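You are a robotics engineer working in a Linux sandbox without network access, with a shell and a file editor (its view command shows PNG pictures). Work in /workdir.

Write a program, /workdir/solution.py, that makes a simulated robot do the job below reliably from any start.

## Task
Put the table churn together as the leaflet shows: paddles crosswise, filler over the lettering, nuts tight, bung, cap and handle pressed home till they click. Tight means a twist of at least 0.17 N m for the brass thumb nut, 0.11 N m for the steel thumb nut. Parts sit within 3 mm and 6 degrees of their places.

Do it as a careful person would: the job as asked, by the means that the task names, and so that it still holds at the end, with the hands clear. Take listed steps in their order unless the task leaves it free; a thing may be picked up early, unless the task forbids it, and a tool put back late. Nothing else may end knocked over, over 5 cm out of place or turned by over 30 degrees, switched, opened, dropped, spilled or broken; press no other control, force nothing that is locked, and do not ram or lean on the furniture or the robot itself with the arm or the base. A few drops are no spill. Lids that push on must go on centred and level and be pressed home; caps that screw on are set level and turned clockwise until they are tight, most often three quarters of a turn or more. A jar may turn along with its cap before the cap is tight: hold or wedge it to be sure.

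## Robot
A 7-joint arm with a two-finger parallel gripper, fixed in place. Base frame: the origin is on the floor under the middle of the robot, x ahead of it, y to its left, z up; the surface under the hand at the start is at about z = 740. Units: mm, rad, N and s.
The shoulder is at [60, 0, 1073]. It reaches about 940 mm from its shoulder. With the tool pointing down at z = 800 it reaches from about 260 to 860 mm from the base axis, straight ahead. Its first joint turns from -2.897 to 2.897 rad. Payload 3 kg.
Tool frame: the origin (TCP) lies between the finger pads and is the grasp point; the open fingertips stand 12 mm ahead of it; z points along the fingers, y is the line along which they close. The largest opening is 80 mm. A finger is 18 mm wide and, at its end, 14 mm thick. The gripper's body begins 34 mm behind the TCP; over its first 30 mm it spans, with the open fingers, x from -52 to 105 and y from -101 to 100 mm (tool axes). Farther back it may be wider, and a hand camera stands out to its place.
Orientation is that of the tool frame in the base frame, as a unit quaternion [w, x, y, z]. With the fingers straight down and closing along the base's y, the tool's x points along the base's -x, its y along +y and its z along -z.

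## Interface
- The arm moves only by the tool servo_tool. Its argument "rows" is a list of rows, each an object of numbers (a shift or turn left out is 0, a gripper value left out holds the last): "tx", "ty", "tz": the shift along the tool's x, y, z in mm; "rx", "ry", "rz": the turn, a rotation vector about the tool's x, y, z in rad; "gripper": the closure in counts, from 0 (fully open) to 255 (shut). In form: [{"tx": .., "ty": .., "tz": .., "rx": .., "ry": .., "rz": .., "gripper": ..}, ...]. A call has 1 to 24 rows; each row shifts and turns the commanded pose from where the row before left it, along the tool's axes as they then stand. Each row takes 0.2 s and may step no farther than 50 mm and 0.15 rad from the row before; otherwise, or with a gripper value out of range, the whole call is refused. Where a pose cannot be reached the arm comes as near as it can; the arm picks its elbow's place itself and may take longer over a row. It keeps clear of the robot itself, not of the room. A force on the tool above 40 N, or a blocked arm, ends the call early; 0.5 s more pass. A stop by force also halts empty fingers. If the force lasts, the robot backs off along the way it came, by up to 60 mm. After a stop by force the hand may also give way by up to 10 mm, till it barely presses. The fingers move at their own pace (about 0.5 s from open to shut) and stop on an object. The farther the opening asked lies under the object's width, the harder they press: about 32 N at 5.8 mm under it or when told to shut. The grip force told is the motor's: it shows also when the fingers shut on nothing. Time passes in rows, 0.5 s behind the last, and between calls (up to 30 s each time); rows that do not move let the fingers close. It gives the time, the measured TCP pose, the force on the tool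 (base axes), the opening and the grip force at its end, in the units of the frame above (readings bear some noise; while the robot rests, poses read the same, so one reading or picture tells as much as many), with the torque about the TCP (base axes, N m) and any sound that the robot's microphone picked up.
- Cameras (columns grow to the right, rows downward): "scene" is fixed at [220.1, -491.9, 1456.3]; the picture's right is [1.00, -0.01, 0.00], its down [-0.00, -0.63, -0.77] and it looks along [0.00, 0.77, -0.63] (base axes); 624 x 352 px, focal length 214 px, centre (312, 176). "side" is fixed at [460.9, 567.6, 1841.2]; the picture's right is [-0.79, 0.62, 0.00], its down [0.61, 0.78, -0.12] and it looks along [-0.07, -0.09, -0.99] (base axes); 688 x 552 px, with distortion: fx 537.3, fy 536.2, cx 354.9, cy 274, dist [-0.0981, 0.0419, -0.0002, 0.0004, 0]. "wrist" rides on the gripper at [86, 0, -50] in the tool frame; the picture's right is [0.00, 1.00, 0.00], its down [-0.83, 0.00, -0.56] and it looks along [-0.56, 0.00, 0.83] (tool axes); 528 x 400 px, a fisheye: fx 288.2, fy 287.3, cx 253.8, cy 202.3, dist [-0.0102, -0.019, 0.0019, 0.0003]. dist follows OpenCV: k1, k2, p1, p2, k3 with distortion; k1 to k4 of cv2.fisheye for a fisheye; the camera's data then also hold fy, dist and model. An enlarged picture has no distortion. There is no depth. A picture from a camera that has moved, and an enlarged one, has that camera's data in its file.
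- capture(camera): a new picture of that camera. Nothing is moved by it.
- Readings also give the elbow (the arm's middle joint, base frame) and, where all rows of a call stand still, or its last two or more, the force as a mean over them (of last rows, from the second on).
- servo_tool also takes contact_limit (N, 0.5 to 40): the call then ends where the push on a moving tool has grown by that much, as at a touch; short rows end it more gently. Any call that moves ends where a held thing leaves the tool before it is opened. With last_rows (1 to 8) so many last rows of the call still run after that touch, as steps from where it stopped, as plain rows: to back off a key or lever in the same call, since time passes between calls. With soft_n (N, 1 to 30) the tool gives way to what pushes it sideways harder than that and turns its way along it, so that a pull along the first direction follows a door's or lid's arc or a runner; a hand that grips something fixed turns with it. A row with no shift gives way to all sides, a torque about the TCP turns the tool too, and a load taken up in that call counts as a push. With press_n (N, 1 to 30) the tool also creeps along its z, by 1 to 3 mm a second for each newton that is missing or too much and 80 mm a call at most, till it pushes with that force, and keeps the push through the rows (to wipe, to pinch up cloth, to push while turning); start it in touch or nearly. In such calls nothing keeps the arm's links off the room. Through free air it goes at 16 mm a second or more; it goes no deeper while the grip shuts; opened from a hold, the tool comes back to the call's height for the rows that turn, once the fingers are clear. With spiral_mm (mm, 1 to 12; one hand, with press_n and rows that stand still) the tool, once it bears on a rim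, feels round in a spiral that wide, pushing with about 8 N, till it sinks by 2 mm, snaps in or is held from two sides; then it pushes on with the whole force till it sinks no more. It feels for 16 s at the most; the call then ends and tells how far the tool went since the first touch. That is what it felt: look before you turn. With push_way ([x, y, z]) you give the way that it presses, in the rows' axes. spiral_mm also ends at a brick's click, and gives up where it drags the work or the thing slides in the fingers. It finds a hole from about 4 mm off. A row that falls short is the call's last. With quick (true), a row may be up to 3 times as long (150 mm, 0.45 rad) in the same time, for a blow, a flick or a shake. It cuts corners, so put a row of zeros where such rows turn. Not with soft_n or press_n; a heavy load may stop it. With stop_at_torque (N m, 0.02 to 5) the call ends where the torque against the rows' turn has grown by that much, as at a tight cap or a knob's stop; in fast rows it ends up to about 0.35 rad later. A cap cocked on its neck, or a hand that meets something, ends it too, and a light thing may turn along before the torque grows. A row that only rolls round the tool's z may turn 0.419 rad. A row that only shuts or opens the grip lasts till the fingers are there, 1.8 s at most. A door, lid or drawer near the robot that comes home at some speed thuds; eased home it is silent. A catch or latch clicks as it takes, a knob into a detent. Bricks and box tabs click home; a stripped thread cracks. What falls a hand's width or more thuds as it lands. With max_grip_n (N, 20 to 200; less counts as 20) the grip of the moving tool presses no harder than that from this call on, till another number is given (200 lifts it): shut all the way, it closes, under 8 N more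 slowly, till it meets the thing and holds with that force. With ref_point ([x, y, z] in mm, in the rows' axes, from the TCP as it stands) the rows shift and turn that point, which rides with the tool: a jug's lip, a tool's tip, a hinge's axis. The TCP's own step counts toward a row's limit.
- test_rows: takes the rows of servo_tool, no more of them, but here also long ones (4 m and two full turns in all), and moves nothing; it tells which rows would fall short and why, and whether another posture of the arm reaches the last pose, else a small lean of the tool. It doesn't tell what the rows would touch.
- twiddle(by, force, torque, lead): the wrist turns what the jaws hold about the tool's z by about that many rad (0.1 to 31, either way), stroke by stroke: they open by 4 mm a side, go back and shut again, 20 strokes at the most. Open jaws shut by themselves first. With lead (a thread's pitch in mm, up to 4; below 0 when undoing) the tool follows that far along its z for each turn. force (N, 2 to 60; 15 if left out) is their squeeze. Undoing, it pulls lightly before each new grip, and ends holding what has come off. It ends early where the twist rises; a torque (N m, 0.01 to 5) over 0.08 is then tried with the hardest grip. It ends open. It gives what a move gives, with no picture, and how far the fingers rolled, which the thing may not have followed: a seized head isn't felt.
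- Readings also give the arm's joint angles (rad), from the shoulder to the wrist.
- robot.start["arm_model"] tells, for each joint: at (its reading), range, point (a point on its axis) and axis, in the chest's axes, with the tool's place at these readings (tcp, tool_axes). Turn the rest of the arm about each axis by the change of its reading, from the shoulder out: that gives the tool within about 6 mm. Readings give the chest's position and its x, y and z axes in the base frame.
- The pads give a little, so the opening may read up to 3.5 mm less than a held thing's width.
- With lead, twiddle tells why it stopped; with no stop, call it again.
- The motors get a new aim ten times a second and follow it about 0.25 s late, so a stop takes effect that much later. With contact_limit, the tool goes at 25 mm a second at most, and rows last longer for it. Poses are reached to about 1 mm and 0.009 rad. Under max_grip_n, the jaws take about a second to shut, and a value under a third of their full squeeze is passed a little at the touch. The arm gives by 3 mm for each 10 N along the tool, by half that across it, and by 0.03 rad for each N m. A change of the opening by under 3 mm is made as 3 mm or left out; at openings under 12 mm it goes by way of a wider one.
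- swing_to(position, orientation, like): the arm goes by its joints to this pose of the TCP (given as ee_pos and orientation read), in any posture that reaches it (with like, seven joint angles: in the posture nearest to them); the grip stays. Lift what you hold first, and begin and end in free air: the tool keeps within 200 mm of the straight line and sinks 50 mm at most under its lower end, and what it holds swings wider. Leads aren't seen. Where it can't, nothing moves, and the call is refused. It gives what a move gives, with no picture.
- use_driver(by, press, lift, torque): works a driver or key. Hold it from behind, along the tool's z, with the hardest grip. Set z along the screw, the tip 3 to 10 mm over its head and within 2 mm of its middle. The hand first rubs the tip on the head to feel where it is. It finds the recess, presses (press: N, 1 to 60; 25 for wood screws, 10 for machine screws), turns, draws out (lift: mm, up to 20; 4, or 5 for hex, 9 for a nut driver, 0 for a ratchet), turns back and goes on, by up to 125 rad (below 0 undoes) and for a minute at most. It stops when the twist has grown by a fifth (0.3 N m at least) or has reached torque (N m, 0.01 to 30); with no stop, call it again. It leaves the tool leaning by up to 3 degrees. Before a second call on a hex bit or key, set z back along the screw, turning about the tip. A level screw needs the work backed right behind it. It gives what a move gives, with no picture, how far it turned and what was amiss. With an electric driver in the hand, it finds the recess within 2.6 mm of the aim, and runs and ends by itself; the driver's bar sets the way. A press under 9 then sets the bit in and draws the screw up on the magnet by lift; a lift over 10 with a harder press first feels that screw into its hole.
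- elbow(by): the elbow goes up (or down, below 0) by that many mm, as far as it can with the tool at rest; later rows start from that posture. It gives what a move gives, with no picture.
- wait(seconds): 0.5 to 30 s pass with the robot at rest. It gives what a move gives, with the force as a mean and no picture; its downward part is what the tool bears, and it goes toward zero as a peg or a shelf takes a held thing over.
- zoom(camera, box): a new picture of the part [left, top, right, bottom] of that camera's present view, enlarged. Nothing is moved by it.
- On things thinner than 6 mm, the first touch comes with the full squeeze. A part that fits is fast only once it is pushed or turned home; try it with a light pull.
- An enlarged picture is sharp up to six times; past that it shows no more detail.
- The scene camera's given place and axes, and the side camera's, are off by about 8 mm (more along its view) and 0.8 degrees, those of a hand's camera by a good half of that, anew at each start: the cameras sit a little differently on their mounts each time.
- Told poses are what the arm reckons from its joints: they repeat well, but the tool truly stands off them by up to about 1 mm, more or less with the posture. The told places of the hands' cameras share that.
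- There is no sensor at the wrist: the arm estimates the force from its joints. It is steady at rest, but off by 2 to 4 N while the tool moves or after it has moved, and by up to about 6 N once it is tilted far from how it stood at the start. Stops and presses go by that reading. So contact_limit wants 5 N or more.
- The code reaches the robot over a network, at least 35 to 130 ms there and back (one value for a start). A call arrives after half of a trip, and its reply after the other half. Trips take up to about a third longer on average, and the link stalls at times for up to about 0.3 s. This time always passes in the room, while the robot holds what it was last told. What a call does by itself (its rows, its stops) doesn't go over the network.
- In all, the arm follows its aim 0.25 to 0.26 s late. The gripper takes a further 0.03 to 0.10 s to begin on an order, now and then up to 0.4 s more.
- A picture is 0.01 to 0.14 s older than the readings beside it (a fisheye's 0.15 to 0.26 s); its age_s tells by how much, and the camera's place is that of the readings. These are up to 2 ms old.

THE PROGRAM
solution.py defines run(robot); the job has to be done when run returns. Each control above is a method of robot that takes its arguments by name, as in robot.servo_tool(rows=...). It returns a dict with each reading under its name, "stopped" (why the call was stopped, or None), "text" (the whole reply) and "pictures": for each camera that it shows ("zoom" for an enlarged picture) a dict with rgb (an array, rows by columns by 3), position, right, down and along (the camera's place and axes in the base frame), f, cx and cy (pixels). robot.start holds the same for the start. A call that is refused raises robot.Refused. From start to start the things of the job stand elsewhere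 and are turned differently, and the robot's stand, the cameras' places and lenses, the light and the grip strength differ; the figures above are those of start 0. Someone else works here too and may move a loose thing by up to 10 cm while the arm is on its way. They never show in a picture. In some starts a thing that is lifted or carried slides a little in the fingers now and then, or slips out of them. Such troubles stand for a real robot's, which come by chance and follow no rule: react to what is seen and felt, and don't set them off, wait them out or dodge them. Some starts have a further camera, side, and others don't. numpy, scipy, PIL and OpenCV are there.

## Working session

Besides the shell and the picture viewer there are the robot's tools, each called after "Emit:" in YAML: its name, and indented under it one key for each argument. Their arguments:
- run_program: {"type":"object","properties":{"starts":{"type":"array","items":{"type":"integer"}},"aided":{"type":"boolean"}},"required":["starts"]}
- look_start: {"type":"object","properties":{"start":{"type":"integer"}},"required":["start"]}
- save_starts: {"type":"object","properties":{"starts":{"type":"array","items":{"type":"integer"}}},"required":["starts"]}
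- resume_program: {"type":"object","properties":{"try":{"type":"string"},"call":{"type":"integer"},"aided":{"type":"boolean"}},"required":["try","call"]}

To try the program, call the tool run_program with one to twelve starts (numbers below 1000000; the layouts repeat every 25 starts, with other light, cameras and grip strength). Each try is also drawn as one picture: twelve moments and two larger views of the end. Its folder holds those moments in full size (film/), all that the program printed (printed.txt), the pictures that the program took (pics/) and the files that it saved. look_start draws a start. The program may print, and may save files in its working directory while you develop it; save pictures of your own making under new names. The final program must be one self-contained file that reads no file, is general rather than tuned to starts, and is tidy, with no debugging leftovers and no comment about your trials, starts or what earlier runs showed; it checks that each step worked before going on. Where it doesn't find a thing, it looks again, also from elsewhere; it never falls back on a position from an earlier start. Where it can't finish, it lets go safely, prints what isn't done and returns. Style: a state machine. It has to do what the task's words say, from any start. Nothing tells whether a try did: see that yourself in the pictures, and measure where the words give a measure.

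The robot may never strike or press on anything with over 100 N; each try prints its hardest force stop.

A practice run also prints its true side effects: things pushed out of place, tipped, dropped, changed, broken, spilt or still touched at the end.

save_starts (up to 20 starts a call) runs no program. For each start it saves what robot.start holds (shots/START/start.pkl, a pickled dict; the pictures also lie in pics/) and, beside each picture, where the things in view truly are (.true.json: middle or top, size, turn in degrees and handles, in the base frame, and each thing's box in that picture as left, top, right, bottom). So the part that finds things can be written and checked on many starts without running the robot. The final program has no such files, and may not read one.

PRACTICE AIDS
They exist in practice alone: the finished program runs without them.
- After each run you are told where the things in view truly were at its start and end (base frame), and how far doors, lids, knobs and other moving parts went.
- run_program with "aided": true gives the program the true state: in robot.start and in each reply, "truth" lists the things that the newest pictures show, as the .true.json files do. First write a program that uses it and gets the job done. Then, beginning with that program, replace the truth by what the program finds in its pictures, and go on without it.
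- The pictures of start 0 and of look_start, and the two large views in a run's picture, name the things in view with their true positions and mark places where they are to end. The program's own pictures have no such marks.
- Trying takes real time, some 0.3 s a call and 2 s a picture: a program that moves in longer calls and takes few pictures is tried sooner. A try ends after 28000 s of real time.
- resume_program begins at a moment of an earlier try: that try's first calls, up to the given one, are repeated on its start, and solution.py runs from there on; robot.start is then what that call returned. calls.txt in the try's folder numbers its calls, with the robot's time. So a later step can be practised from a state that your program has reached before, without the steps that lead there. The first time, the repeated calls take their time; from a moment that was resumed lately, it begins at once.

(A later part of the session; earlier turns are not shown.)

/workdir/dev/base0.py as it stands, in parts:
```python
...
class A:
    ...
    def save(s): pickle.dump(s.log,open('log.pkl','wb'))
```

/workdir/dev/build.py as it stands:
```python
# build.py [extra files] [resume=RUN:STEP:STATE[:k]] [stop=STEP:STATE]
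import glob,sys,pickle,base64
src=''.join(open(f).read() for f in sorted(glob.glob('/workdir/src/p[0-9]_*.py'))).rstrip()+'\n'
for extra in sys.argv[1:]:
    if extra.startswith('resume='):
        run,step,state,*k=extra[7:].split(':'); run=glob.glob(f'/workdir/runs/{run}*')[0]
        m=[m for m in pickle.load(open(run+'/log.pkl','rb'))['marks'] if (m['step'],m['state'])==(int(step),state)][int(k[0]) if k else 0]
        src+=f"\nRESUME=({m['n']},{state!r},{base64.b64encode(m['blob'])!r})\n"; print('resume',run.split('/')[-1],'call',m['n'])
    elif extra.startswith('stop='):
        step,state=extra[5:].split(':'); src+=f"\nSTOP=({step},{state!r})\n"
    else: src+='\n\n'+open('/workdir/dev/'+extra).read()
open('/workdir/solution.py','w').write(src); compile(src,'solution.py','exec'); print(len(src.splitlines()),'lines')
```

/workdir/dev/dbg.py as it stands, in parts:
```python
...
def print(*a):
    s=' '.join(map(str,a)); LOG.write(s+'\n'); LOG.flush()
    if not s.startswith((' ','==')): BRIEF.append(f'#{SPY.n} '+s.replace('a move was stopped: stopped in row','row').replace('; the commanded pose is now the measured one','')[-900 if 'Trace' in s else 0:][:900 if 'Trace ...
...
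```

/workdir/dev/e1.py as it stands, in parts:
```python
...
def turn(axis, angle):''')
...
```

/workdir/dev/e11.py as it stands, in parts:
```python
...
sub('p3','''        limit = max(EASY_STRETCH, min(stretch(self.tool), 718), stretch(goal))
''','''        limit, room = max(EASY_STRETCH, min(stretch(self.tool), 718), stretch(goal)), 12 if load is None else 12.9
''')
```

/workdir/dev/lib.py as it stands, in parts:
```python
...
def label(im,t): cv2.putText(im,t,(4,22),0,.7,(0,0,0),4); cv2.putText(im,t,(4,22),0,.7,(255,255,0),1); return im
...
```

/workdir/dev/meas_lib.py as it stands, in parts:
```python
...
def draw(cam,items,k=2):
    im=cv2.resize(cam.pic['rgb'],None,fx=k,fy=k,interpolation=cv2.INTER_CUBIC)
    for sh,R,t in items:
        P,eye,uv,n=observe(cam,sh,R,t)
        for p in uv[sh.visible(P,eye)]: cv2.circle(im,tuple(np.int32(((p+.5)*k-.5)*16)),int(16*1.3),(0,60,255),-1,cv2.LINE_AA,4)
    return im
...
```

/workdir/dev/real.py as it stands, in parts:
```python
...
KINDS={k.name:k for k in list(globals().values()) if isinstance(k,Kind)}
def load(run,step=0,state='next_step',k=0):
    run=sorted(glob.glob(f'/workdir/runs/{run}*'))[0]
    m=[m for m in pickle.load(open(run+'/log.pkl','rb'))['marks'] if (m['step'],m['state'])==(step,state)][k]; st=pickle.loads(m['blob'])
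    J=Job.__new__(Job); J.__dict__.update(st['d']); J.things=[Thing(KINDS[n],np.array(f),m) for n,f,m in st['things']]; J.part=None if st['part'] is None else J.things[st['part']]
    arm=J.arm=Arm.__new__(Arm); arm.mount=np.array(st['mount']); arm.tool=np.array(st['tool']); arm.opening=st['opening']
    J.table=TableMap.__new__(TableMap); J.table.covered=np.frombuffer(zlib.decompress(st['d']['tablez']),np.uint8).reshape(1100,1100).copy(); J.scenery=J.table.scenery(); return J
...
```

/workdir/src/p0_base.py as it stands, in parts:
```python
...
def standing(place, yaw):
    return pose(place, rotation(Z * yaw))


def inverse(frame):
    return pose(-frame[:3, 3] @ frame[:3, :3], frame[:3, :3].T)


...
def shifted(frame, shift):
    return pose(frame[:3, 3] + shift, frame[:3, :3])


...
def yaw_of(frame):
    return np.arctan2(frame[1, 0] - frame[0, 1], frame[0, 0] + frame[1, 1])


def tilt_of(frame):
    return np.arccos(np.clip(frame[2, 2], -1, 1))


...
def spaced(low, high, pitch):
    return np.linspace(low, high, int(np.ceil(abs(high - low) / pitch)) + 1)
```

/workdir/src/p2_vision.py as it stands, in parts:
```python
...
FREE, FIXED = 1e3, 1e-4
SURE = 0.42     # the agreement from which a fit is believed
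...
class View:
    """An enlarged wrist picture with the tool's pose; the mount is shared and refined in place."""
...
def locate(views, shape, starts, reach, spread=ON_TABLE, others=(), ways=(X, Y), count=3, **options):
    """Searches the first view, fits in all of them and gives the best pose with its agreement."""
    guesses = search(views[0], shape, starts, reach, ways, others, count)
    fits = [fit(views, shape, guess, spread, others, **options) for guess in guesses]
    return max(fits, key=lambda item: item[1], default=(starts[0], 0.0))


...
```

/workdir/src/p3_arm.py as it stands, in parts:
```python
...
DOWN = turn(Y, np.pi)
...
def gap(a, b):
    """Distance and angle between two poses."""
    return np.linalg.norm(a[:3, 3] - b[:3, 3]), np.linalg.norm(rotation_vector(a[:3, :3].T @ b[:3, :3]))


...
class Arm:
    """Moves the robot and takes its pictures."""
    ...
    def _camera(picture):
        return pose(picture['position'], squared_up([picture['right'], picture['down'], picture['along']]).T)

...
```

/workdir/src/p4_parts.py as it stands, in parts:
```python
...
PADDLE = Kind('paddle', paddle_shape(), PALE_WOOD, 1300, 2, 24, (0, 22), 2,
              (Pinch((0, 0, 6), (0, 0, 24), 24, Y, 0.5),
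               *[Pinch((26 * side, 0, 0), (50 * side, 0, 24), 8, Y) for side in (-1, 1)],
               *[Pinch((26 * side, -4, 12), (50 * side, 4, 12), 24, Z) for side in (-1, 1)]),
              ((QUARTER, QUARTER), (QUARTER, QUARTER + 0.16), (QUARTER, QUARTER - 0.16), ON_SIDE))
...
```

```bash
cd /workdir/dev; sed -i 's/12 if load is None else 12.9/12 if load is None else 18/' e11.py; python3 e11.py; python3 build.py; python3 lint.py; cat t_lid.py; cat lay.py; cat plan.py; cat lib.py; sed -n 1,198p ../src/p2_vision.py
```

```text
2205 lines
longest line 143
import sys,pickle,glob,time
src=''.join(open(f).read() for f in sorted(glob.glob('/workdir/src/p[0-9]_*.py'))); exec(src)
import os; os.chdir('/tmp'); _p=print; exec(open('/workdir/dev/dbg.py').read()); print=_p
L=pickle.load(open(glob.glob(f'/workdir/runs/{sys.argv[1]}*')[0]+'/log.pkl','rb'))
ms=[m for m in L['marks'] if (m['step'],m['state'])==(4,'find')]
im=None
for m in ms[:int(sys.argv[2])]:
    job=thaw(None,pickle.loads(m['blob'])); job.part=job.first(LID); F=job.part.frame
    print('call',m['n'],brief(F),'out',round(distance_out(F[:3,3])),'bearing',round(np.degrees(bearing(F[:3,3]))))
    G=list(pinchings(LID,F)); cloud=np.vstack([job.cloud(job.part),job.part.cloud])
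    print(' pinchings',len(G),'free',sum(job.is_free(g,cloud) for g in G))
    for g in sorted(G,key=lambda g:g.cost)[:12]:
        print('  w',g.width,'cost',round(g.cost),'lean',round(np.degrees(tilt_of(g.tool@DOWN))),'tw',round(to_polar(g.tool)[3],1),'str',round(stretch(g.tool)),round(stretch(backed_off(g.tool,25))),'scen',round(clearance(g.tool,g.width+PLAY,job.scenery),1),'things',round(clearance(g.tool,g.width+PLAY,np.vstack([t.cloud for t in job.resting(job.part)])),1),'self',round(clearance(g.tool,g.width+PLAY,job.part.cloud),1))
    if im is None:
        im=cv2.cvtColor(255-100*job.table.covered,cv2.COLOR_GRAY2BGR)
        for P,c in [(job.scenery,(0,0,255))]+[(t.cloud,(255,0,0)) for t in job.things]:
            for q in job.table.cells(P).astype(int): 
                if (0<=q).all() and (q<1100).all(): im[q[1],q[0]]=c
        cv2.imwrite('/workdir/dev/m.png',cv2.resize(im[::-1][50:650,550:1100],None,fx=1.5,fy=1.5))
import pickle, json, glob, numpy as np
def layout(s):
    st=pickle.load(open(f'/workdir/shots/{s}/start.pkl','rb')); th={}
    for f in glob.glob(f'/workdir/shots/{s}/pics/*.true.json'):
        for t in json.load(open(f))['things']: th[(t['name'],tuple(t['centre']))]=t
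    return st,list(th.values())
NAMES={'churn crock':'crock','churn spindle':'spindle','churn paddle':'paddle','paddle collar':'collar','churn lid':'lid','churn pinion':'pinion','crank wheel':'wheel','brass thumb nut':'brass nut','spindle cap':'cap','steel thumb nut':'steel nut','crank handle':'handle','filler bung':'bung','spindle holder':'spindle holder'}
if __name__=='__main__':
  for s in range(25):
    st,T=layout(s); p=st['ee_pos']; b0=np.degrees(np.arctan2(p[1],p[0]-60))
    P=np.array([t['centre'] for t in T if t['name'] in NAMES]); B=np.degrees(np.arctan2(P[:,1],P[:,0]-60))
    o=[(t['name'][:12],round(np.hypot(t['centre'][0]-60,t['centre'][1])),round(t['size'][2]),round(np.linalg.norm(P[:,:2]-t['centre'][:2],axis=1).min())) for t in T if t['name'] not in NAMES]
    print(s,len(P),'start',round(b0),round(np.hypot(p[0]-60,p[1])),round(p[2]),'parts',round(B.min()),round(B.max()),o)
from real import *
from lay import layout,NAMES
KINDS={k.name:k for k in list(globals().values()) if isinstance(k,Kind)}
def truth_frame(t):
    kind=KINDS[NAMES[t['name']]]; c=np.array(t['centre']); yaw=np.radians(t['yaw'])
    if kind is HANDLE: F=standing(c,yaw)@turn(Y,-np.radians(t['tilt'])); return shifted(F,-21*F[:3,2])
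    return standing((c[0],c[1],744.5 if kind is SPINDLE else TABLE),yaw)
def fake(s):
    st,T=layout(s); J=Job.__new__(Job); J.held=None; J.part=None; J.index=0
    J.things=[]
    for t in T:
        if t['name'] in NAMES and not any(np.linalg.norm(truth_frame(t)[:3,3]-x.place)<3 and x.kind.name==NAMES[t['name']] for x in J.things): J.things.append(Thing(KINDS[NAMES[t['name']]],truth_frame(t),t['name']=='churn crock'))
    P=np.array([t.place for t in J.things]); M=TableMap.__new__(TableMap); M.covered=np.ones((1100,1100),np.uint8)
    c=[t for t in J.things if t.kind is CROCK][0].place; n=heading(bearing(P.mean(0))); tn=np.cross(Z,n); d=(P-c)@n; u=(P-c)@tn
    quad=lambda d0,d1,u0,u1: np.int32(M.cells(np.array([c+a*n+b*tn for a,b in ((d0,u0),(d1,u0),(d1,u1),(d0,u1))])))
    cv2.fillConvexPoly(M.covered,quad(d.min()-60,d.max()+300,u.min()-150,u.max()+150),0)
    R=np.array([(t.cloud-c)@n for t in J.things],object); foot=max(r.max() for r,uu in zip(R,u) if abs(uu)<240)+25
    cv2.fillConvexPoly(M.covered,quad(foot,foot+400,-210,210),1)
    J.table=M; J.scenery=M.scenery(); return J
if __name__=='__main__':
  from real import dry
  import real
  for s in ([int(a) for a in sys.argv[1:]] or range(25)):
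    t0=time.time(); J=fake(s); print(s,dry(J),f'{time.time()-t0:.0f}s',flush=True)
import glob,pickle,sys,time,json
for f in sorted(glob.glob('/workdir/src/p[0-9]_*.py')): exec(compile(open(f).read(),f,'exec'))
def draw(view,items,k=1.5,others=()):
    im=cv2.resize(np.uint8(view.image),None,fx=k,fy=k,interpolation=cv2.INTER_CUBIC)
    for sh,T in items:
        P,uv,n=view.edges(sh,T,others)
        if not len(P): continue
        off,st=view.nearest_edges(uv,n,3)
        for p,o,s in zip(uv,off,st): cv2.circle(im,tuple(np.int32(((p+.5)*k-.5)*16)),int(16*1.3),(0,90,255) if abs(o)<1.5 and s>.3 else (255,0,255),-1,cv2.LINE_AA,4)
    return im
def save(name,ims,cols,sz=None):
    if sz: ims=[cv2.resize(i,(sz,int(sz*i.shape[0]/i.shape[1])),interpolation=cv2.INTER_AREA) for i in ims]
    ims=list(ims)
    while len(ims)%cols: ims.append(np.zeros_like(ims[0]))
    cv2.imwrite(name,np.vstack([np.hstack(ims[i:i+cols]) for i in range(0,len(ims),cols)])[...,::-1])
def label(im,t): cv2.putText(im,t,(4,22),0,.7,(0,0,0),4); cv2.putText(im,t,(4,22),0,.7,(255,255,0),1); return im
NOM=pose((86,0,-50),squared_up(np.array([[0,1,0],[-.8269,0,-.5624],[-.5624,0,.8269]]).T))
def axes_of(pic):
    u,_,vt=np.linalg.svd(np.array([pic['right'],pic['down'],pic['along']],float).T); return u@vt
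def oldviews(run,mount):
    L=pickle.load(open(f'/workdir/runs/{run}/log.pkl','rb'))
    return [View(e['pic'],pose(e['p'],axes_of(e['pic'])@NOM[:3,:3].T),e['w'],mount) for e in L]
def newviews(run):
    D=pickle.load(open(f'/workdir/runs/{run}/log.pkl','rb')); mount=D['mount'].copy()
    V=[View(e['pic'],e['tool'],e['w'],mount) for e in D['log']]
    for v,e in zip(V,D['log']): v.tag=e['tag']; v.truth=e.get('truth',[])
    return V
def truths(V):
    T={}
    for v in V:
        for t in v.truth: T[(t['name'],tuple(t['centre']))]=t
    return list(T.values())
def tframe(t): return standing((*t['centre'][:2],740),np.radians(t['yaw']))
# ---------------------------------------------------------------- pictures and fitting

FREE, FIXED = 1e3, 1e-4
SURE = 0.42     # the agreement from which a fit is believed
ON_TABLE = (FREE, FREE, 0.3, FIXED, FIXED, 1.0)


class View:
    """An enlarged wrist picture with the tool's pose; the mount is shared and refined in place."""

    def __init__(self, picture, tool, opening, mount, load=None):
        self.image = picture['rgb'].astype(np.float32)
        self.focal, self.centre = picture['f'], np.array([picture['cx'], picture['cy']]) - 0.5
        self.tool, self.mount, self.hand = tool, mount, hand_shape(round(opening, 1))
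        self.blinds = [(self.hand, tool)] + ([(load[0], tool @ load[1])] if load else [])
        self._maps = {}

    @property
    def camera(self):
        return self.tool @ self.mount

    def project(self, points):
        seen = apply(inverse(self.camera), points)
        return seen[..., :2] / np.maximum(seen[..., 2:], 1.0) * self.focal + self.centre

    def on_level(self, pixels, z):
        flat = (np.asarray(pixels, float) - self.centre) / self.focal
        ways = np.concatenate([flat, np.ones_like(flat[..., :1])], -1) @ self.camera[:3, :3].T
        return self.camera[:3, 3] + ways * (z - self.camera[2, 3]) / ways[..., 2:]

    def scale(self, point):
        """Pixels to the millimetre at that point."""
        return self.focal / max(apply(inverse(self.camera), point)[2], 1.0)

    def shows(self, points, others=(), margin=4):
        pixels, eye = self.project(points), self.camera[:3, 3]
        shown = ((pixels > margin) & (pixels < np.array(self.image.shape[1::-1]) - margin)).all(1)
        for shape, frame in [*self.blinds, *others]:
            shown &= ~shape.hides(apply(inverse(frame), points), apply(inverse(frame), eye), 0.3)
        return shown

    def colours(self, pixels):
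        pixels = np.atleast_3d(pixels.T).T.astype(np.float32)
        return cv2.remap(self.image, pixels[..., 0], pixels[..., 1], cv2.INTER_LINEAR, borderMode=cv2.BORDER_REPLICATE)

    def edges(self, shape, frame, others=()):
        """The shape's visible edge points in the base frame, their pixels and their normals there."""
        eye = apply(inverse(frame), self.camera[:3, 3])
        local, tangents = shape.edges(eye)
        points = apply(frame, local)
        shown = shape is self.hand or self.shows(points, others) & ~shape.hides(local, eye, -0.15)
        points, tangents = points[shown].reshape(-1, 3), tangents[shown].reshape(-1, 3) @ frame[:3, :3].T
        pixels = self.project(points)
        along = unit(self.project(points + 0.1 * tangents) - pixels)
        return points, pixels, along[:, ::-1] * (-1, 1)

    def nearest_edges(self, pixels, normals, radius):
        """How far along each normal the picture's likeliest edge lies, and its strength from 0 to 1."""
        steps = np.arange(-np.ceil(radius) - 2, np.ceil(radius) + 2.1, 0.5)
        across, along = pixels[:, None] + normals[:, None] * steps[:, None], normals[:, None, ::-1] * (1, -1)
        profile = sum(self.colours(across + offset * along) for offset in (-2, -1, 0, 1, 2)) / 5
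        slope = 2 * np.linalg.norm(gaussian_filter1d(profile, 1.6, axis=1, order=1), axis=2)
        before, here, after = slope[:, :-2], slope[:, 1:-1], slope[:, 2:]
        strength = ((here >= before) & (here > after) & (here > 1.5)) * here / (here + 5)
        best = (strength * np.exp(-1.4 * (steps[1:-1] / radius) ** 2)).argmax(1)
        before, here, after, strength = (a[np.arange(len(best)), best] for a in (before, here, after, strength))
        return steps[1:-1][best] + np.clip(0.25 * (before - after) / (before - 2 * here + after - 1e-6), -0.5, 0.5), strength

    def edge_maps(self, slack):
        """For twelve directions of the normal: the strongest such edge within slack pixels."""
        if slack not in self._maps:
            smooth = cv2.GaussianBlur(self.image, (0, 0), 0.9)
            gx, gy = (cv2.Sobel(smooth, cv2.CV_32F, a, 1 - a, scale=1 / 8) for a in (1, 0))
            cos, sin = (gx * gx - gy * gy).sum(2), 2 * (gx * gy).sum(2)
            power = np.hypot(cos, sin) + 1e-6
            strength = power / (power + 25)
            disc = cv2.getStructuringElement(cv2.MORPH_ELLIPSE, (2 * slack + 1,) * 2)
            maps = [strength * np.maximum((cos * np.cos(a) + sin * np.sin(a)) / power, 0) ** 3 for a in around(12)]
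            self._maps[slack] = np.array([cv2.blur(cv2.dilate(m.astype(np.float32), disc), (slack + 1 | 1,) * 2) for m in maps])
        return self._maps[slack]

    def equations(self, shape, frame, others, radius, pivot):
        """Rows that tie a small shift and turn of the shape, in the pivot's axes, to the edges found."""
        points, pixels, normals = self.edges(shape, frame, others)
        if len(points) < 8:
            return np.zeros((0, 6)), np.zeros(0), np.zeros(0), 1.0
        offsets, strength = self.nearest_edges(pixels, normals, radius)
        seen = apply(inverse(self.camera), points)
        pull = np.c_[normals, -(normals * seen[:, :2]).sum(1) / seen[:, 2]] * self.focal / seen[:, 2:]
        pull = pull @ self.camera[:3, :3].T @ pivot[:3, :3]
        rows = np.c_[pull, np.cross(apply(inverse(pivot), points), pull)]
        return rows, offsets, strength, np.hypot(0.45, 0.08 * self.scale(points.mean(0)))


def solve(blocks, error, spread, radius):
    """The robust least-squares step for blocks of edge equations and a prior of that spread."""
    prior = 1 / np.asarray(spread, float) ** 2
    step = np.zeros(len(prior))
    for _ in range(5):
        matrix, vector = np.diag(prior), -prior * error
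        for rows, offsets, strength, noise in blocks:
            weight = strength / (1 + ((offsets - rows @ step) / max(noise, radius / 4)) ** 2) / noise ** 2
            weight = weight * min(1, 60 / max(len(rows), 1))
            matrix, vector = matrix + (rows.T * weight) @ rows, vector + (rows.T * weight) @ offsets
        step = np.linalg.solve(matrix, vector)
    return step


def nudge(pivot, step):
    return pivot @ pose(step[:3], rotation(step[3:])) @ inverse(pivot)


def departure(frame, prior, pivot):
    change = inverse(pivot) @ frame @ inverse(prior) @ pivot
    return np.r_[change[:3, 3], rotation_vector(change[:3, :3])]


def agreement(blocks):
    """The share of a model's edges that the pictures bear out."""
    hits = [strength * np.exp(-0.5 * (offsets / (1.6 * noise)) ** 2) for _, offsets, strength, noise in blocks]
    return sum(h.sum() for h in hits) / max(sum(map(len, hits)), 25)


def fit(views, shape, frame, spread, others=(), pivot=None, prior=None, radii=(6, 4, 3, 2)):
    """Refines a pose; spread tells how far it may shift and turn from the prior in the pivot's axes."""
    prior = frame if prior is None else prior
    pivot = pose(prior[:3, 3]) if pivot is None else pivot
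    for radius in radii:
        blocks = [view.equations(shape, frame, others, radius, pivot) for view in views]
        frame = rigid(nudge(pivot, solve(blocks, departure(frame, prior, pivot), spread, radius)) @ frame)
    return frame, agreement([view.equations(shape, frame, others, 3, pivot) for view in views])


def search(view, shape, starts, reach, ways, others, count, cells=12):
    """The likeliest poses among the starts, each shifted by up to reach along the two ways."""
    scale = view.scale(apply(starts[0], shape.middle))
    pitch = max(min(reach / cells, 3.0), 1.5 / scale)
    maps = view.edge_maps(int(np.clip(round(0.6 * pitch * scale), 1, 8)))
    line = pitch * np.arange(-round(reach / pitch), round(reach / pitch) + 1)
    shifts = np.stack(np.meshgrid(line, line), -1).reshape(-1, 2) @ np.array(ways)
    found = []
    for start in starts:
        points, _, normals = view.edges(shape, start, others)
        if len(points) < 8:
            continue
        every = len(points) // 160 + 1
        bins = np.round(np.arctan2(normals[::every, 1], normals[::every, 0]) * 12 / np.pi).astype(int) % 12
        pixels = np.round(view.project(points[::every] + shifts[:, None])).astype(int)
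        pixels = np.clip(pixels, 0, np.array(maps.shape[:0:-1]) - 1)
        scores = maps[bins, pixels[..., 1], pixels[..., 0]].mean(1)
        for _ in range(2):
            best = scores.argmax()
            found.append((scores[best], shifted(start, shifts[best])))
            scores[np.linalg.norm(shifts - shifts[best], axis=1) < 2.5 * pitch] = -1
    return [frame for _, frame in sorted(found, key=lambda item: -item[0])[:count]]


def locate(views, shape, starts, reach, spread=ON_TABLE, others=(), ways=(X, Y), count=3, **options):
    """Searches the first view, fits in all of them and gives the best pose with its agreement."""
    guesses = search(views[0], shape, starts, reach, ways, others, count)
    fits = [fit(views, shape, guess, spread, others, **options) for guess in guesses]
    return max(fits, key=lambda item: item[1], default=(starts[0], 0.0))


def pad_view(views):
    """From pictures of one framing: the dark finger pads alone, with all that is lighter wiped out."""
    view = copy.copy(views[0])
    lightest = np.max([v.image for v in views], 0).mean(2, keepdims=True)
    view.image, view._maps = np.minimum(lightest, 0.75 * np.median(lightest)).repeat(3, 2), {}
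    return view


def calibrate_on_pads(view):
    """Shifts the camera's mount till the finger pads show where they are."""
    starts = [shifted(view.tool, depth * view.camera[:3, 2]) for depth in spaced(-14, 14, 2)]
    hand, agreed = locate([view], view.hand, starts, 12, (FREE,) * 3 + (FIXED,) * 3, (), view.camera[:3, :2].T, 6, radii=(3, 2, 2))
    if agreed > SURE:
        view.mount[:3, 3] -= apply(inverse(view.tool), hand[:3, 3])
    return agreed > SURE


def calibrate(views, pads, shape, frame):
    """Refines the camera's mount from views of one standing thing and of the finger pads."""
    mount, first, start = pads.mount, pads.mount.copy(), frame
    spread = (4, 4, 4, 0.015, 0.015, 0.015, FREE, FREE, 1.0, 0.002, 0.002, 1.0)
    for radius in (12, 9, 6, 4, 3, 2, 2):
        blocks, pivot = [], pose(start[:3, 3])
        for view in views:
            rows, *rest = view.equations(shape, frame, (), radius, pivot)
            blocks.append((np.c_[-view.equations(shape, frame, (), radius, view.camera)[0], rows], *rest))
        rows, *rest = pads.equations(pads.hand, pads.tool, (), min(radius, 4), pads.camera)
        blocks += [(np.c_[-rows, 0 * rows], *rest)] * 3
        step = solve(blocks, np.r_[departure(mount, first, first), departure(frame, start, pivot)], spread, radius)
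        mount[:] = mount @ pose(step[:3], rotation(step[3:6]))
        frame = nudge(pivot, step[6:]) @ frame
    return frame, agreement(blocks[:len(views)])
```

```bash
cd /workdir; ls runs | tail -30; ls runs/056_start124; ls runs/055_start124/pics | sed -n 1,3p; ls runs/055_start124/pics | grep -E '^21[0-9]'; cat runs/055_start124/pics/218_zoom.json; sed -n 170,192p runs/055_start124/calls.txt | cut -c1-220; cat dev/dbg.py; cat dev/real.py
```

```text
053_start114
053_start115
053_start116
053_start117
054_start118
054_start119
054_start120
054_start121
054_start122
054_start123
055_start124
055_start125
055_start126
055_start127
055_start128
055_start129
056_start124
056_start126
056_start127
057_start126
058_start124
059_start126
060_start126
061_start126
062_start126
063_start126
064_start126
065_start126
066_start126
067_start126
calls.txt
f0009_other.jpg
f0074_crock.jpg
f0078_spindle.jpg
f0085_crock.jpg
f0087_spindle.jpg
f0088_crock.jpg
f0098_crock.jpg
f0101_spindle.jpg
f0103_spindle.jpg
f0108_paddle.jpg
f0115_crock.jpg
f0115_spindle.jpg
f0117_paddle.jpg
f0118_crock.jpg
f0118_spindle.jpg
f0130_crock.jpg
f0133_paddle.jpg
f0133_spindle.jpg
f0135_paddle.jpg
f0135_spindle.jpg
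f0140_collar.jpg
f0147_crock.jpg
f0147_spindle.jpg
f0149_collar.jpg
f0150_crock.jpg
f0150_spindle.jpg
f0162_crock.jpg
f0165_collar.jpg
f0165_spindle.jpg
f0167_collar.jpg
f0167_spindle.jpg
f0172_paddle.jpg
f0180_paddle.jpg
f0189_paddle.jpg
f0196_crock.jpg
f0196_spindle.jpg
f0198_paddle.jpg
f0199_crock.jpg
f0199_spindle.jpg
f0211_crock.jpg
f0214_paddle.jpg
f0214_spindle.jpg
f0216_paddle.jpg
f0216_spindle.jpg
f0218_paddle.jpg
f0218_spindle.jpg
f0220_paddle.jpg
f0220_spindle.jpg
f0225_lid.jpg
f0232_crock.jpg
f0232_spindle.jpg
f0234_lid.jpg
f0235_crock.jpg
f0235_spindle.jpg
f0248_lid.jpg
f0251_lid.jpg
f0253_lid.jpg
film
film.png
log.pkl
log.txt
map0041.png
map0064.png
p0032.jpg
p0035.jpg
p0038.jpg
p0041.jpg
p0043.jpg
p0045.jpg
p0047.jpg
p0050.jpg
p0052.jpg
p0055.jpg
p0058.jpg
p0060.jpg
p0062.jpg
p0064.jpg
pics
printed.txt
solution.py
000_scene.json
000_scene.png
000_side.json
218_zoom.json
218_zoom.png
{"position": [590.7, -71.1, 837.3], "right": [-0.1142, 0.9935, -0.0024], "down": [0.8199, 0.0957, 0.5645], "along": [0.561, 0.0625, -0.8254], "f": 495.2, "cx": 343.8, "cy": 112.3, "age_s": 0.206}170 376.0 s servo_tool
171 379.1 s servo_tool
172 382.9 s servo_tool
173 386.7 s servo_tool
174 386.8 s zoom
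175 388.9 s servo_tool
176 391.3 s servo_tool
177 392.5 s servo_tool
178 395.3 s servo_tool
179 397.0 s servo_tool
180 401.2 s servo_tool
181 403.8 s servo_tool
182 403.9 s zoom
183 406.2 s servo_tool
184 408.2 s servo_tool
185 410.3 s wait
186 413.5 s servo_tool
187 415.4 s servo_tool
188 419.5 s servo_tool
189 423.6 s servo_tool
190 428.0 s servo_tool
191 428.1 s zoom
192 430.4 s servo_tool
# ---- debugging harness (never part of the final program)
import zlib, pickle, sys, time, base64, traceback
KINDS={k.name:k for k in list(globals().values()) if isinstance(k,Kind)}
SHAPES={id(k.shape):n for n,k in KINDS.items()}; SHAPES[id(STUD)]='stud'
NAMES={'churn crock':'crock','churn spindle':'spindle','churn paddle':'paddle','paddle collar':'collar','churn lid':'lid','churn pinion':'pinion','crank wheel':'wheel','brass thumb nut':'brass nut','spindle cap':'cap','steel thumb nut':'steel nut','crank handle':'handle','filler bung':'bung','spindle holder':'spindle holder'}
QUIET=False; T0=time.time()
import builtins, re
LOG=open('log.txt','w'); BRIEF=[]
def print(*a):
    s=' '.join(map(str,a)); LOG.write(s+'\n'); LOG.flush()
    if not s.startswith((' ','==')): BRIEF.append(f'#{SPY.n} '+s.replace('a move was stopped: stopped in row','row').replace('; the commanded pose is now the measured one','')[-900 if 'Trace' in s else 0:][:900 if 'Trace' in s else 110])
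class Spy:
    def __init__(s,robot,n0=0):
        s.r=robot; s.Refused=robot.Refused; s.start=robot.start; s.n=n0; s.truth=[]; s.views={}; s.fits=[]; s.marks=[]; s.q=[]
    def __getattr__(s,name):
        f=getattr(s.r,name)
        def g(**k):
            r=f(**k); s.n+=1
            if 'truth' in r: s.truth=r['truth'] if isinstance(r['truth'],list) else r['truth']['things']
            if 'ee_pos' in r:
                odd={a:b for a,b in k.items() if a!='rows'}; grip=[x['gripper'] for x in k.get('rows',[]) if 'gripper' in x]
                extra={a:b for a,b in r.items() if a not in ('stopped','text','time_s','ee_pos','orientation','wrist_force','moment','grip_width','grasp_force','joint angles','elbow','chest position','chest axes','pictures','truth',"joints allow a turn about the tool's z of") and 'mean' not in a and not a.startswith('stop') and not (name=='elbow' and a.startswith('out of'))}
                s.q.append((s.n,name,r['ee_pos'],r['joint angles'],r['elbow'],r['time_s']))
                if name=='twiddle' and not r['stopped']: return r
                if name=='swing_to': odd={'q':r['joint angles']}
                if name=='elbow': odd={'by':round(k['by']),'q':r['joint angles']}
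                if QUIET is not None and (r['stopped'] or not QUIET) and (odd or grip or r['stopped'] or extra) and not (name=='elbow' or list(odd)==['contact_limit'] and not r['stopped'] and not extra):
                    print(f'   #{s.n} {name} {odd or ""} {grip or ""} p={r["ee_pos"]} F={r["wrist_force"]} M={r["moment"]} w={r["grip_width"]} {extra or ""} {(r["stopped"] or "").replace("the force on the tool changed by as much as was asked; the commanded pose now lies on the row's line, as far along as the tool got","TOUCH")[:300]}')
            return r
        return g
def brief(T): return f'{T[:3,3].round(2)} yaw {np.degrees(yaw_of(T)):.1f} tilt {np.degrees(tilt_of(T)):.1f}'
def name_of(shape): return SHAPES.get(id(shape),'other')
def overlay(view,shape,T,others,text,name):
    im=np.uint8(view.image).copy(); P,uv,n=view.edges(shape,T,others)
    if len(P):
        off,st=view.nearest_edges(uv,n,3)
        for p,o,s in zip(uv,off,st): cv2.circle(im,tuple(np.int32(p*16)),16,(0,90,255) if abs(o)<1.5 and s>.3 else (255,0,255),-1,cv2.LINE_AA,4)
    cv2.putText(im,text,(4,20),0,.6,(0,0,0),4); cv2.putText(im,text,(4,20),0,.6,(255,255,0),1); cv2.imwrite(name,im[...,::-1],[cv2.IMWRITE_JPEG_QUALITY,85])
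_look,_locate=Arm.look,locate
def look_(self,points=None,load=None):
    v=_look(self,points,load); v.n=SPY.n; v.truth=SPY.truth
    SPY.views[v.n]=dict(f=v.focal,c=v.centre,tool=v.tool,w=self.opening,truth=SPY.truth,mount=v.mount.copy(),load=load and (name_of(load[0]),load[1])); return v
Arm.look=look_
LOUD=[True]
def locate(views,shape,starts,reach,spread=ON_TABLE,others=(),*a,**k):
    t=time.process_time(); T,s=_locate(views,shape,starts,reach,spread,others,*a,**k)
    if LOUD[0] and not isinstance(views[0].n,str):
        print(f'   fit#{views[0].n} {name_of(shape)} {s:.2f} {brief(T)} ({time.process_time()-t:.1f}s)')
        SPY.fits.append(dict(views=[v.n for v in views],shape=name_of(shape),starts=starts,reach=reach,spread=spread,others=[(name_of(x),y) for x,y in others],a=a,k=k,T=T,s=s,mount=views[0].mount.copy()))
        for v in views[:2]: overlay(v,shape,T,others,f'{v.n} {name_of(shape)} {s:.2f}',f'f{v.n:04d}_{name_of(shape).split()[0]}.jpg')
    return T,s
_held=Job.measure_held
def held_(self,*a):
    was=self.held; ok=_held(self,*a); print('   held',ok,brief(DOWN@self.held),'rot',rotation_vector((self.held@inverse(was))[:3,:3]).round(3),'moved',(self.held[:3,3]-was[:3,3]).round(2)); return ok
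Job.measure_held=held_
_insert,_inspect,_calibrate=Job.insert,Job.inspect,calibrate
def insert_(self,last):
    try: _insert(self,last)
    finally: print('   proud',(self.arm.tool[:3,3]-last[:3,3]).round(1))
def inspect_(self,thing,yaw):
    F=_inspect(self,thing,yaw); E=None if F is None else inverse(thing.frame)@F
    print('   check',thing.kind.name,'NONE' if F is None else brief(E)); return F
def calibrate(views,pads,shape,frame):
    r=_calibrate(views,pads,shape,frame); print('   calib',round(r[1],2),pads.mount[:3,3].round(2),r[0][:3,3].round(1)); return r
Job.insert,Job.inspect=insert_,inspect_
_rec=recognise
def recognise(view,kind,patch,white,others,*a):
    LOUD[0]=False; t=time.process_time(); T,s=_rec(view,kind,patch,white,others,*a); LOUD[0]=True
    if T is None: return T,s
    P=apply(T,kind.shape.patch); tint=tints(np.median(view.colours(view.project(P)[None])[0],0),white)
    for e in REC.values():
        if e[0] is not view: e[0]._maps={}
    REC.setdefault(view.n,[view,len(patch)*4,patch.mean(0),[]])[3].append((s,kind,T,tint,time.process_time()-t)); return T,s
REC={}
_ident=Job.identify
def ident_(self,*a):
    REC.clear(); _ident(self,*a)
    for n,(v,A,c,L) in REC.items():
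        L.sort(key=lambda x:-x[0]); tr=[t for t in v.truth if t['name'] in NAMES]; tr=min(tr,key=lambda t:np.linalg.norm(c[:2]-t['centre'][:2])) if tr else None
        if self.surveys>1 or L[0][0]<.5 or len(L)>1 and L[1][0]>L[0][0]-.15 or tr and NAMES[tr['name']]!=L[0][1].name: print(f'   patch#{n} A={A} {c[:2].round()}',tr and (tr['name'],round(np.linalg.norm(c[:2]-tr['centre'][:2]))),L[0][3].round(2),' '.join(f'{k.name}={s:.2f}/t{tilt_of(T):.1f}' for s,k,T,*_ in L[:3]),f'{sum(x[4] for x in L):.1f}s')
        overlay(v,L[0][1].shape,L[0][2],(),f'{n} {L[0][1].name} {L[0][0]:.2f}',f'p{n:04d}.jpg')
    REC.clear(); cv2.imwrite(f'map{SPY.n:04d}.png',255-255*self.table.covered[::-1])
Job.identify=ident_
_confirm=Job.confirm
def confirm_(self,view,kind,frame,known):
    LOUD[0]=False; T,s=_confirm(self,view,kind,frame,known); LOUD[0]=True
    print(f'   confirm#{view.n} {kind.name} {s:.2f} {apply(T,kind.shape.middle).round()} tilt {np.degrees(tilt_of(T)):.0f}'); return T,s
Job.confirm=confirm_
def freeze(job):
    d={k:v for k,v in job.__dict__.items() if k not in ('arm','things','part','pads','table','scenery')}
    d['grasp']=job.grasp and (job.grasp.tool,job.grasp.width,job.grasp.cost)
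    d['tablez']=None if job.table is None else zlib.compress(job.table.covered.tobytes())
    return dict(d=d,things=[(t.kind.name,t.frame.tolist(),t.mounted) for t in job.things],part=job.things.index(job.part) if job.part in job.things else None,mount=job.arm.mount.tolist(),told=job.arm.told_mount.tolist(),tool=job.arm.tool.tolist(),opening=job.arm.opening,lens={k:(v if k!='rgb' else None) for k,v in job.arm.lens.items()})
def thaw(robot,st):
    job=Job.__new__(Job); arm=job.arm=Arm.__new__(Arm); arm.robot=robot; arm.lens=dict(st['lens'],rgb=np.zeros((400,528,3))); arm.mount=np.array(st['mount']); arm.told_mount=np.array(st['told']); arm.tool=np.array(st['tool']); arm.opening=st['opening']; arm.reply={'joint angles':[0]*7}; arm.clicks=0
    job.landing=None; job.surveys=1; job.moves=0; job.calibrated=True; job.__dict__.update(st['d']); job.things=[Thing(KINDS[n],np.array(f),m) for n,f,m in st['things']]; job.part=None if st['part'] is None else job.things[st['part']]
    job.grasp=job.grasp and Grasp(*job.grasp)
    job.pads=None; job.table=None; job.scenery=np.zeros((0,3))
    if job.__dict__.pop('tablez'):
        job.table=TableMap.__new__(TableMap); job.table.covered=np.frombuffer(zlib.decompress(st['d']['tablez']),np.uint8).reshape(1100,1100).copy(); job.scenery=job.table.scenery()
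    return job
def truth_frame(t):
    kind=KINDS[NAMES[t['name']]]; c=np.array(t['centre']); yaw=np.radians(t['yaw'])
    if kind is HANDLE: F=standing(c,yaw)@turn(Y,-np.radians(t['tilt'])); return shifted(F,-21*F[:3,2])
    return standing((c[0],c[1],744.5 if kind is SPINDLE else TABLE),yaw)
def cheat_survey(self):
    seen={}
    for cam in ('side','scene'):
        SPY.capture(camera=cam)
        for t in SPY.truth: seen[(t['name'],tuple(t['centre']))]=t
    self.things=[Thing(KINDS[NAMES[t['name']]],truth_frame(t),t['name']=='churn crock') for t in seen.values() if t['name'] in NAMES]
    return State.STUDY_CROCK
def wrap_state(name):
    f=getattr(Job,name)
    def g(self):
        (name in ('next_step','find') or print(f'== {name} [{self.step.name}] call {SPY.n} t={SPY.q[-1][5] if SPY.q else 0:.0f} wall={time.time()-T0:.0f}')); SPY.marks.append(dict(n=SPY.n,state=name,step=self.index,blob=pickle.dumps(freeze(self))))
        if STOP and (self.index,name)==STOP or time.time()-T0>LIMIT: return State.END
        return f(self)
    setattr(Job,name,g)
RESUME=None; STOP=None; LIMIT=6000
def run(robot):
    global SPY
    for s in State:
        if hasattr(Job,s.name.lower()): wrap_state(s.name.lower())
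    try:
        if RESUME:
            n,state,blob=RESUME; SPY=Spy(robot,n); job=thaw(SPY,pickle.loads(base64.b64decode(blob))); job.run(State[state.upper()])
        else:
            SPY=Spy(robot); job=Job(SPY); job.run()
    except Exception: print(traceback.format_exc()[-1500:])
    builtins.print('\n'.join(BRIEF[-8:]),f'wall={time.time()-T0:.0f} rss={__import__("resource").getrusage(0).ru_maxrss//1024}')
    pickle.dump(dict(views=SPY.views,fits=SPY.fits,marks=SPY.marks,q=SPY.q),open('log.pkl','wb'))
from lib import *
import zlib
KINDS={k.name:k for k in list(globals().values()) if isinstance(k,Kind)}
def load(run,step=0,state='next_step',k=0):
    run=sorted(glob.glob(f'/workdir/runs/{run}*'))[0]
    m=[m for m in pickle.load(open(run+'/log.pkl','rb'))['marks'] if (m['step'],m['state'])==(step,state)][k]; st=pickle.loads(m['blob'])
    J=Job.__new__(Job); J.__dict__.update(st['d']); J.things=[Thing(KINDS[n],np.array(f),m) for n,f,m in st['things']]; J.part=None if st['part'] is None else J.things[st['part']]
    arm=J.arm=Arm.__new__(Arm); arm.mount=np.array(st['mount']); arm.tool=np.array(st['tool']); arm.opening=st['opening']
    J.table=TableMap.__new__(TableMap); J.table.covered=np.frombuffer(zlib.decompress(st['d']['tablez']),np.uint8).reshape(1100,1100).copy(); J.scenery=J.table.scenery(); return J
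def dry(J):
    out=[]; ln=lambda t:np.degrees(np.arcsin(-t[2,0])).round()
    for J.index,step in enumerate(STEPS):
        J.moves=0
        for k in range(6):
            t=time.time(); st=J.find(); p=J.part
            if st is State.PICK: break
            if st is State.SHIFT_CHURN:
                try: g,s=J.plan_shift()
                except Trouble: out.append(f'FAIL {step.name} r={distance_out(p.place):.0f}'); break
                carry(J.churn(),pose(s)); out.append(f'SHIFT {step.name} {np.linalg.norm(s):.0f} {time.time()-t:.0f}s'); continue
            g,F=J.grasp,J.landing; tool=F@inverse(p.frame)@g.tool
            out.append(f'{step.name} r={distance_out(p.place):.0f} w{g.width:.0f} {ln(g.tool):.0f}>{ln(tool):.0f} t{tilt_of(F):.1f}')
            p.frame=settled(p.kind,F)
        p.frame=J.seats()[0]; p.mounted=True
        if step.torque:
            for n in J.fellows():
                try:
                    if len(J.stroke(n))<9: out.append(f'stroke {step.name} {len(J.stroke(n))}')
                except Trouble: out.append(f'FAIL stroke {step.name}')
    return out
def picture(J):
    im=np.dstack([255-120*J.table.covered]*3).astype(np.uint8); M=J.table
    for p in J.scenery: cv2.circle(im,tuple(np.int32(M.cells(p))),1,(int(p[2]-740)%256,0,0),-1)
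    for t in J.things:
        for c in np.int32(M.cells(t.cloud)): im[c[1],c[0]]=(0,0,255)
    return im[::-1][:750,400:].copy()
if __name__=='__main__':
    ims=[]
    for r in sys.argv[1:]: J=load(r); ims.append(picture(J)); print(r,dry(J),flush=True)
    save('../pics/m.png',ims,min(len(ims),3))
```

```bash
cd /workdir/dev; cat > t_held.py <<'E'
from real import *
from PIL import Image
D=pickle.load(open('/workdir/runs/056_start124/log.pkl','rb'))
st=pickle.loads(D['marks'][-1]['blob']); mount=np.array(st['mount']); told=np.array(st['told'])
for name in ('218',):
    pic=json.load(open(f'/workdir/runs/055_start124/pics/{name}_zoom.json')); pic['rgb']=np.array(Image.open(f'/workdir/runs/055_start124/pics/{name}_zoom.png').convert('RGB'))
    tool=Arm._camera(pic)@inverse(told); print(tool.round(2), np.degrees(tilt_of(tool@DOWN)))
    view=View(pic,tool,23.5,mount)
    base=standing(tool[:3,3]-22*Z,yaw_of(tool@DOWN))
    starts=[shifted(base,-h*Z)@turn(Z,a)@turn(Y,b) for h in range(-6,22,2) for a in spaced(-.5,.5,.1) for b in (0,-.1,.1)]
    F,s=locate([view],PADDLE.shape,starts,8,(FREE,FREE,FREE,.2,.2,.5),(),count=8)
    print('free',round(s,2),(inverse(tool)@F)[:3,3].round(1),np.degrees(tilt_of(F)))
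    ims=[label(draw(view,[(PADDLE.shape,F)],1),f'{s:.2f}')]
    for up in (0,3,6,8,10,12,15):
        prior=shifted(F,up*Z); held=inverse(tool)@prior
        out=[]
        for reach in (5,16):
            sts=[tool@turn(Y,a)@held for a in (0,-.06,.06,-.14,.14)]
            G,a=locate([view],PADDLE.shape,sts,reach,(0.6,0.6,1.0,0.015,0.05,0.1),(),(tool[:3,1],tool[:3,2]),pivot=tool,prior=prior)
            out.append(f'reach {reach}: {a:.2f} err {(G[:3,3]-F[:3,3]).round(1)}')
        print(up,*out)
    save('m.png',ims,1)
E
python3 t_held.py
```

```text
[[-9.9000e-01 -1.1000e-01  0.0000e+00  6.7693e+02]
 [-1.1000e-01  9.9000e-01 -0.0000e+00 -6.1640e+01]
 [-0.0000e+00 -0.0000e+00 -1.0000e+00  7.8766e+02]
 [ 0.0000e+00  0.0000e+00  0.0000e+00  1.0000e+00]] 0.2429704334770807
free 0.67 [-0.5  0.1 34.6] 0.47464221039377436
0 reach 5: 0.67 err [-0.  0.  0.] reach 16: 0.67 err [-0.  0.  0.]
3 reach 5: 0.67 err [-0.1  0.   0.1] reach 16: 0.67 err [-0.1  0.   0.1]
6 reach 5: 0.67 err [-0.1 -0.   0.1] reach 16: 0.67 err [-0.1 -0.   0.1]
8 reach 5: 0.47 err [-1.1 -0.1  1.4] reach 16: 0.66 err [-0.1 -0.   0.1]
10 reach 5: 0.23 err [-1.  -4.2  8.4] reach 16: 0.66 err [-0.2 -0.   0.2]
12 reach 5: 0.23 err [-2.2  3.7  7.4] reach 16: 0.66 err [-0.2 -0.   0.2]
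15 reach 5: 0.17 err [-0.6  0.1 13.5] reach 16: 0.65 err [-0.3 -0.   0.2]
```

```bash
cd /workdir/dev; cat zm.py; ls /workdir/runs/*/log.pkl | tail -45 | cut -d/ -f4 | tr '\n' ' '; grep -h "held" /workdir/runs/0[345]*/log.txt | awk '{print $2}' | sort | uniq -c
```

```text
import sys,glob,cv2,numpy as np
run=glob.glob(f'/workdir/runs/{sys.argv[1]}*')[0]; lo,hi=map(int,sys.argv[2:4])
calls=[l.split() for l in open(run+'/calls.txt') if l.split() and l.split()[0].isdigit()]
z=[int(c[0]) for c in calls if c[-1]=='zoom']; p=sorted(glob.glob(run+'/pics/*_zoom.png'))
print(len(z),len(p))
ims=[]
for n,f in zip(z,p):
    if lo<=n<=hi:
        im=cv2.resize(cv2.imread(f),(400,400)); cv2.putText(im,f'{n} {f[-12:-9]}',(5,22),0,.7,(0,255,255),2); ims.append(im)
while len(ims)%4: ims.append(np.zeros((400,400,3),np.uint8))
cv2.imwrite(sys.argv[4] if len(sys.argv)>4 else '/workdir/dev/m.png',np.vstack([np.hstack(ims[i:i+4]) for i in range(0,len(ims),4)]))
034_start28 034_start29 034_start30 034_start39 035_start31 035_start32 035_start34 035_start40 035_start45 035_start64 036_start41 036_start42 036_start43 036_start44 036_start46 036_start47 037_start50 037_start51 037_start52 037_start53 037_start54 037_start55 038_start56 038_start57 038_start58 038_start59 038_start60 038_start67 039_start51 039_start53 039_start55 039_start61 039_start62 039_start63 042_start106 042_start109 053_start106 053_start109 053_start114 053_start115 053_start116 053_start117 056_start124 056_start126 056_start127       3 False
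    688 True
      1 a
     22 servo_tool
```

```bash
cd /workdir/dev; cat > t_held2.py <<'E'
from real import *
from PIL import Image
import collections
res=collections.defaultdict(list)
for run in sorted(glob.glob('/workdir/runs/03[789]_*'))+sorted(glob.glob('/workdir/runs/053_*')):
    try: D=pickle.load(open(run+'/log.pkl','rb'))
    except Exception as e: continue
    calls=[l.split() for l in open(run+'/calls.txt') if l.split() and l.split()[0].isdigit()]
    z=[int(c[0]) for c in calls if c[-1]=='zoom']; p=sorted(glob.glob(run+'/pics/*_zoom.png'))
    if len(z)!=len(p): print(run,'mismatch',len(z),len(p)); continue
    P=dict(zip(z,p))
    for f in D['fits']:
        if 'prior' not in f['k'] or f['reach']!=5.0: continue
        n=f['views'][0]; v=D['views'][n]
        if n not in P: continue
        pic=json.load(open(P[n][:-4]+'.json')); pic['rgb']=np.array(Image.open(P[n]).convert('RGB'))
        view=View(pic,v['tool'],v['w'],f['mount']); kind=KINDS[f['shape']]; tool=v['tool']
        def go(prior,reach):
            held=inverse(tool)@prior
            return locate([view],kind.shape,[tool@turn(Y,a)@held for a in (0,-.06,.06,-.14,.14)],reach,f['spread'],(),(tool[:3,1],tool[:3,2]),pivot=tool,prior=prior)
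        A,a=go(f['k']['prior'],5.); B,b=go(f['k']['prior'],14.)
        C,c=go(shifted(A,8*Z),5.); E,e=go(shifted(A,8*Z),14.)
        res[kind.name].append((a,b,gap(A,B)[0],c,gap(A,C)[0],e,gap(A,E)[0]))
        if gap(A,B)[0]>.7 and b>a: print(run[-12:],n,kind.name,f'{a:.2f} {b:.2f} {gap(A,B)[0]:.1f}')
for k,r in res.items():
    r=np.array(r); best=np.where(r[:,5]>r[:,3],r[:,6],r[:,4])
    print(k,len(r),'agree min/med',r[:,0].min().round(2),np.median(r[:,0]).round(2),'| slid 8: narrow false',int(((r[:,3]>=SURE)&(r[:,4]>1)).sum()),'narrow max false',(r[:,3]*(r[:,4]>1)).max().round(2),'both false',int(((np.maximum(r[:,3],r[:,5])>=SURE)&(best>1)).sum()))
E
time python3 t_held2.py
```

```text
/workdir/runs/037_start50 mismatch 53 0
/workdir/runs/037_start51 mismatch 210 0
/workdir/runs/037_start52 mismatch 50 0
/workdir/runs/037_start53 mismatch 234 0
/workdir/runs/037_start54 mismatch 63 0
/workdir/runs/037_start55 mismatch 217 0
/038_start56 404 bung 0.25 0.28 2.2
/038_start56 487 pinion 0.03 0.03 1.3
/038_start57 118 paddle 0.20 0.38 11.5
/038_start57 150 collar 0.09 0.17 15.7
/038_start57 349 brass nut 0.18 0.21 15.1
/038_start57 568 bung 0.46 0.46 4.2
/038_start57 598 pinion 0.25 0.26 1.8
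/038_start57 713 cap 0.01 0.01 0.8
/038_start57 746 wheel 0.06 0.06 1.8
/038_start57 906 steel nut 0.16 0.17 12.7
/038_start58 164 collar 0.30 0.33 8.9
/038_start58 210 paddle 0.16 0.20 9.8
/038_start59 88 spindle 0.18 0.19 12.0
/038_start59 118 paddle 0.11 0.17 10.8
/038_start59 524 bung 0.13 0.21 15.7
/038_start60 119 paddle 0.36 0.37 4.3
/038_start60 151 collar 0.16 0.22 9.5
/038_start60 221 lid 0.17 0.18 5.0
/038_start60 254 brass nut 0.10 0.10 7.2
/038_start60 307 brass nut 0.07 0.22 16.4
/038_start60 655 cap 0.24 0.24 11.8
/038_start60 739 wheel 0.12 0.13 4.2
/038_start60 893 handle 0.33 0.36 0.9
/038_start67 122 paddle 0.18 0.19 8.9
/038_start67 233 paddle 0.11 0.13 17.8
/038_start67 251 paddle 0.06 0.07 9.2
/038_start67 389 brass nut 0.09 0.16 14.6
/038_start67 463 brass nut 0.31 0.40 8.0
/039_start55 182 spindle 0.39 0.63 2.0
053_start117 151 collar 0.68 0.68 1.1
spindle 17 agree min/med 0.05 0.67 | slid 8: narrow false 11 narrow max false 0.67 both false 2
paddle 28 agree min/med 0.0 0.69 | slid 8: narrow false 11 narrow max false 0.77 both false 2
collar 12 agree min/med 0.0 0.49 | slid 8: narrow false 3 narrow max false 0.52 both false 1
lid 19 agree min/med 0.14 0.64 | slid 8: narrow false 1 narrow max false 0.45 both false 0
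brass nut 30 agree min/med 0.0 0.48 | slid 8: narrow false 0 narrow max false 0.39 both false 0
bung 16 agree min/med 0.0 0.39 | slid 8: narrow false 1 narrow max false 0.48 both false 1
pinion 11 agree min/med 0.0 0.81 | slid 8: narrow false 0 narrow max false 0.42 both false 0
cap 13 agree min/med 0.0 0.68 | slid 8: narrow false 5 narrow max false 0.57 both false 1
wheel 9 agree min/med 0.06 0.7 | slid 8: narrow false 4 narrow max false 0.53 both false 0
steel nut 11 agree min/med 0.16 0.71 | slid 8: narrow false 0 narrow max false 0.32 both false 0
handle 15 agree min/med 0.33 0.73 | slid 8: narrow false 6 narrow max false 0.5 both false 5
real	1m14.120s
user	1m10.539s
sys	0m3.412s
```

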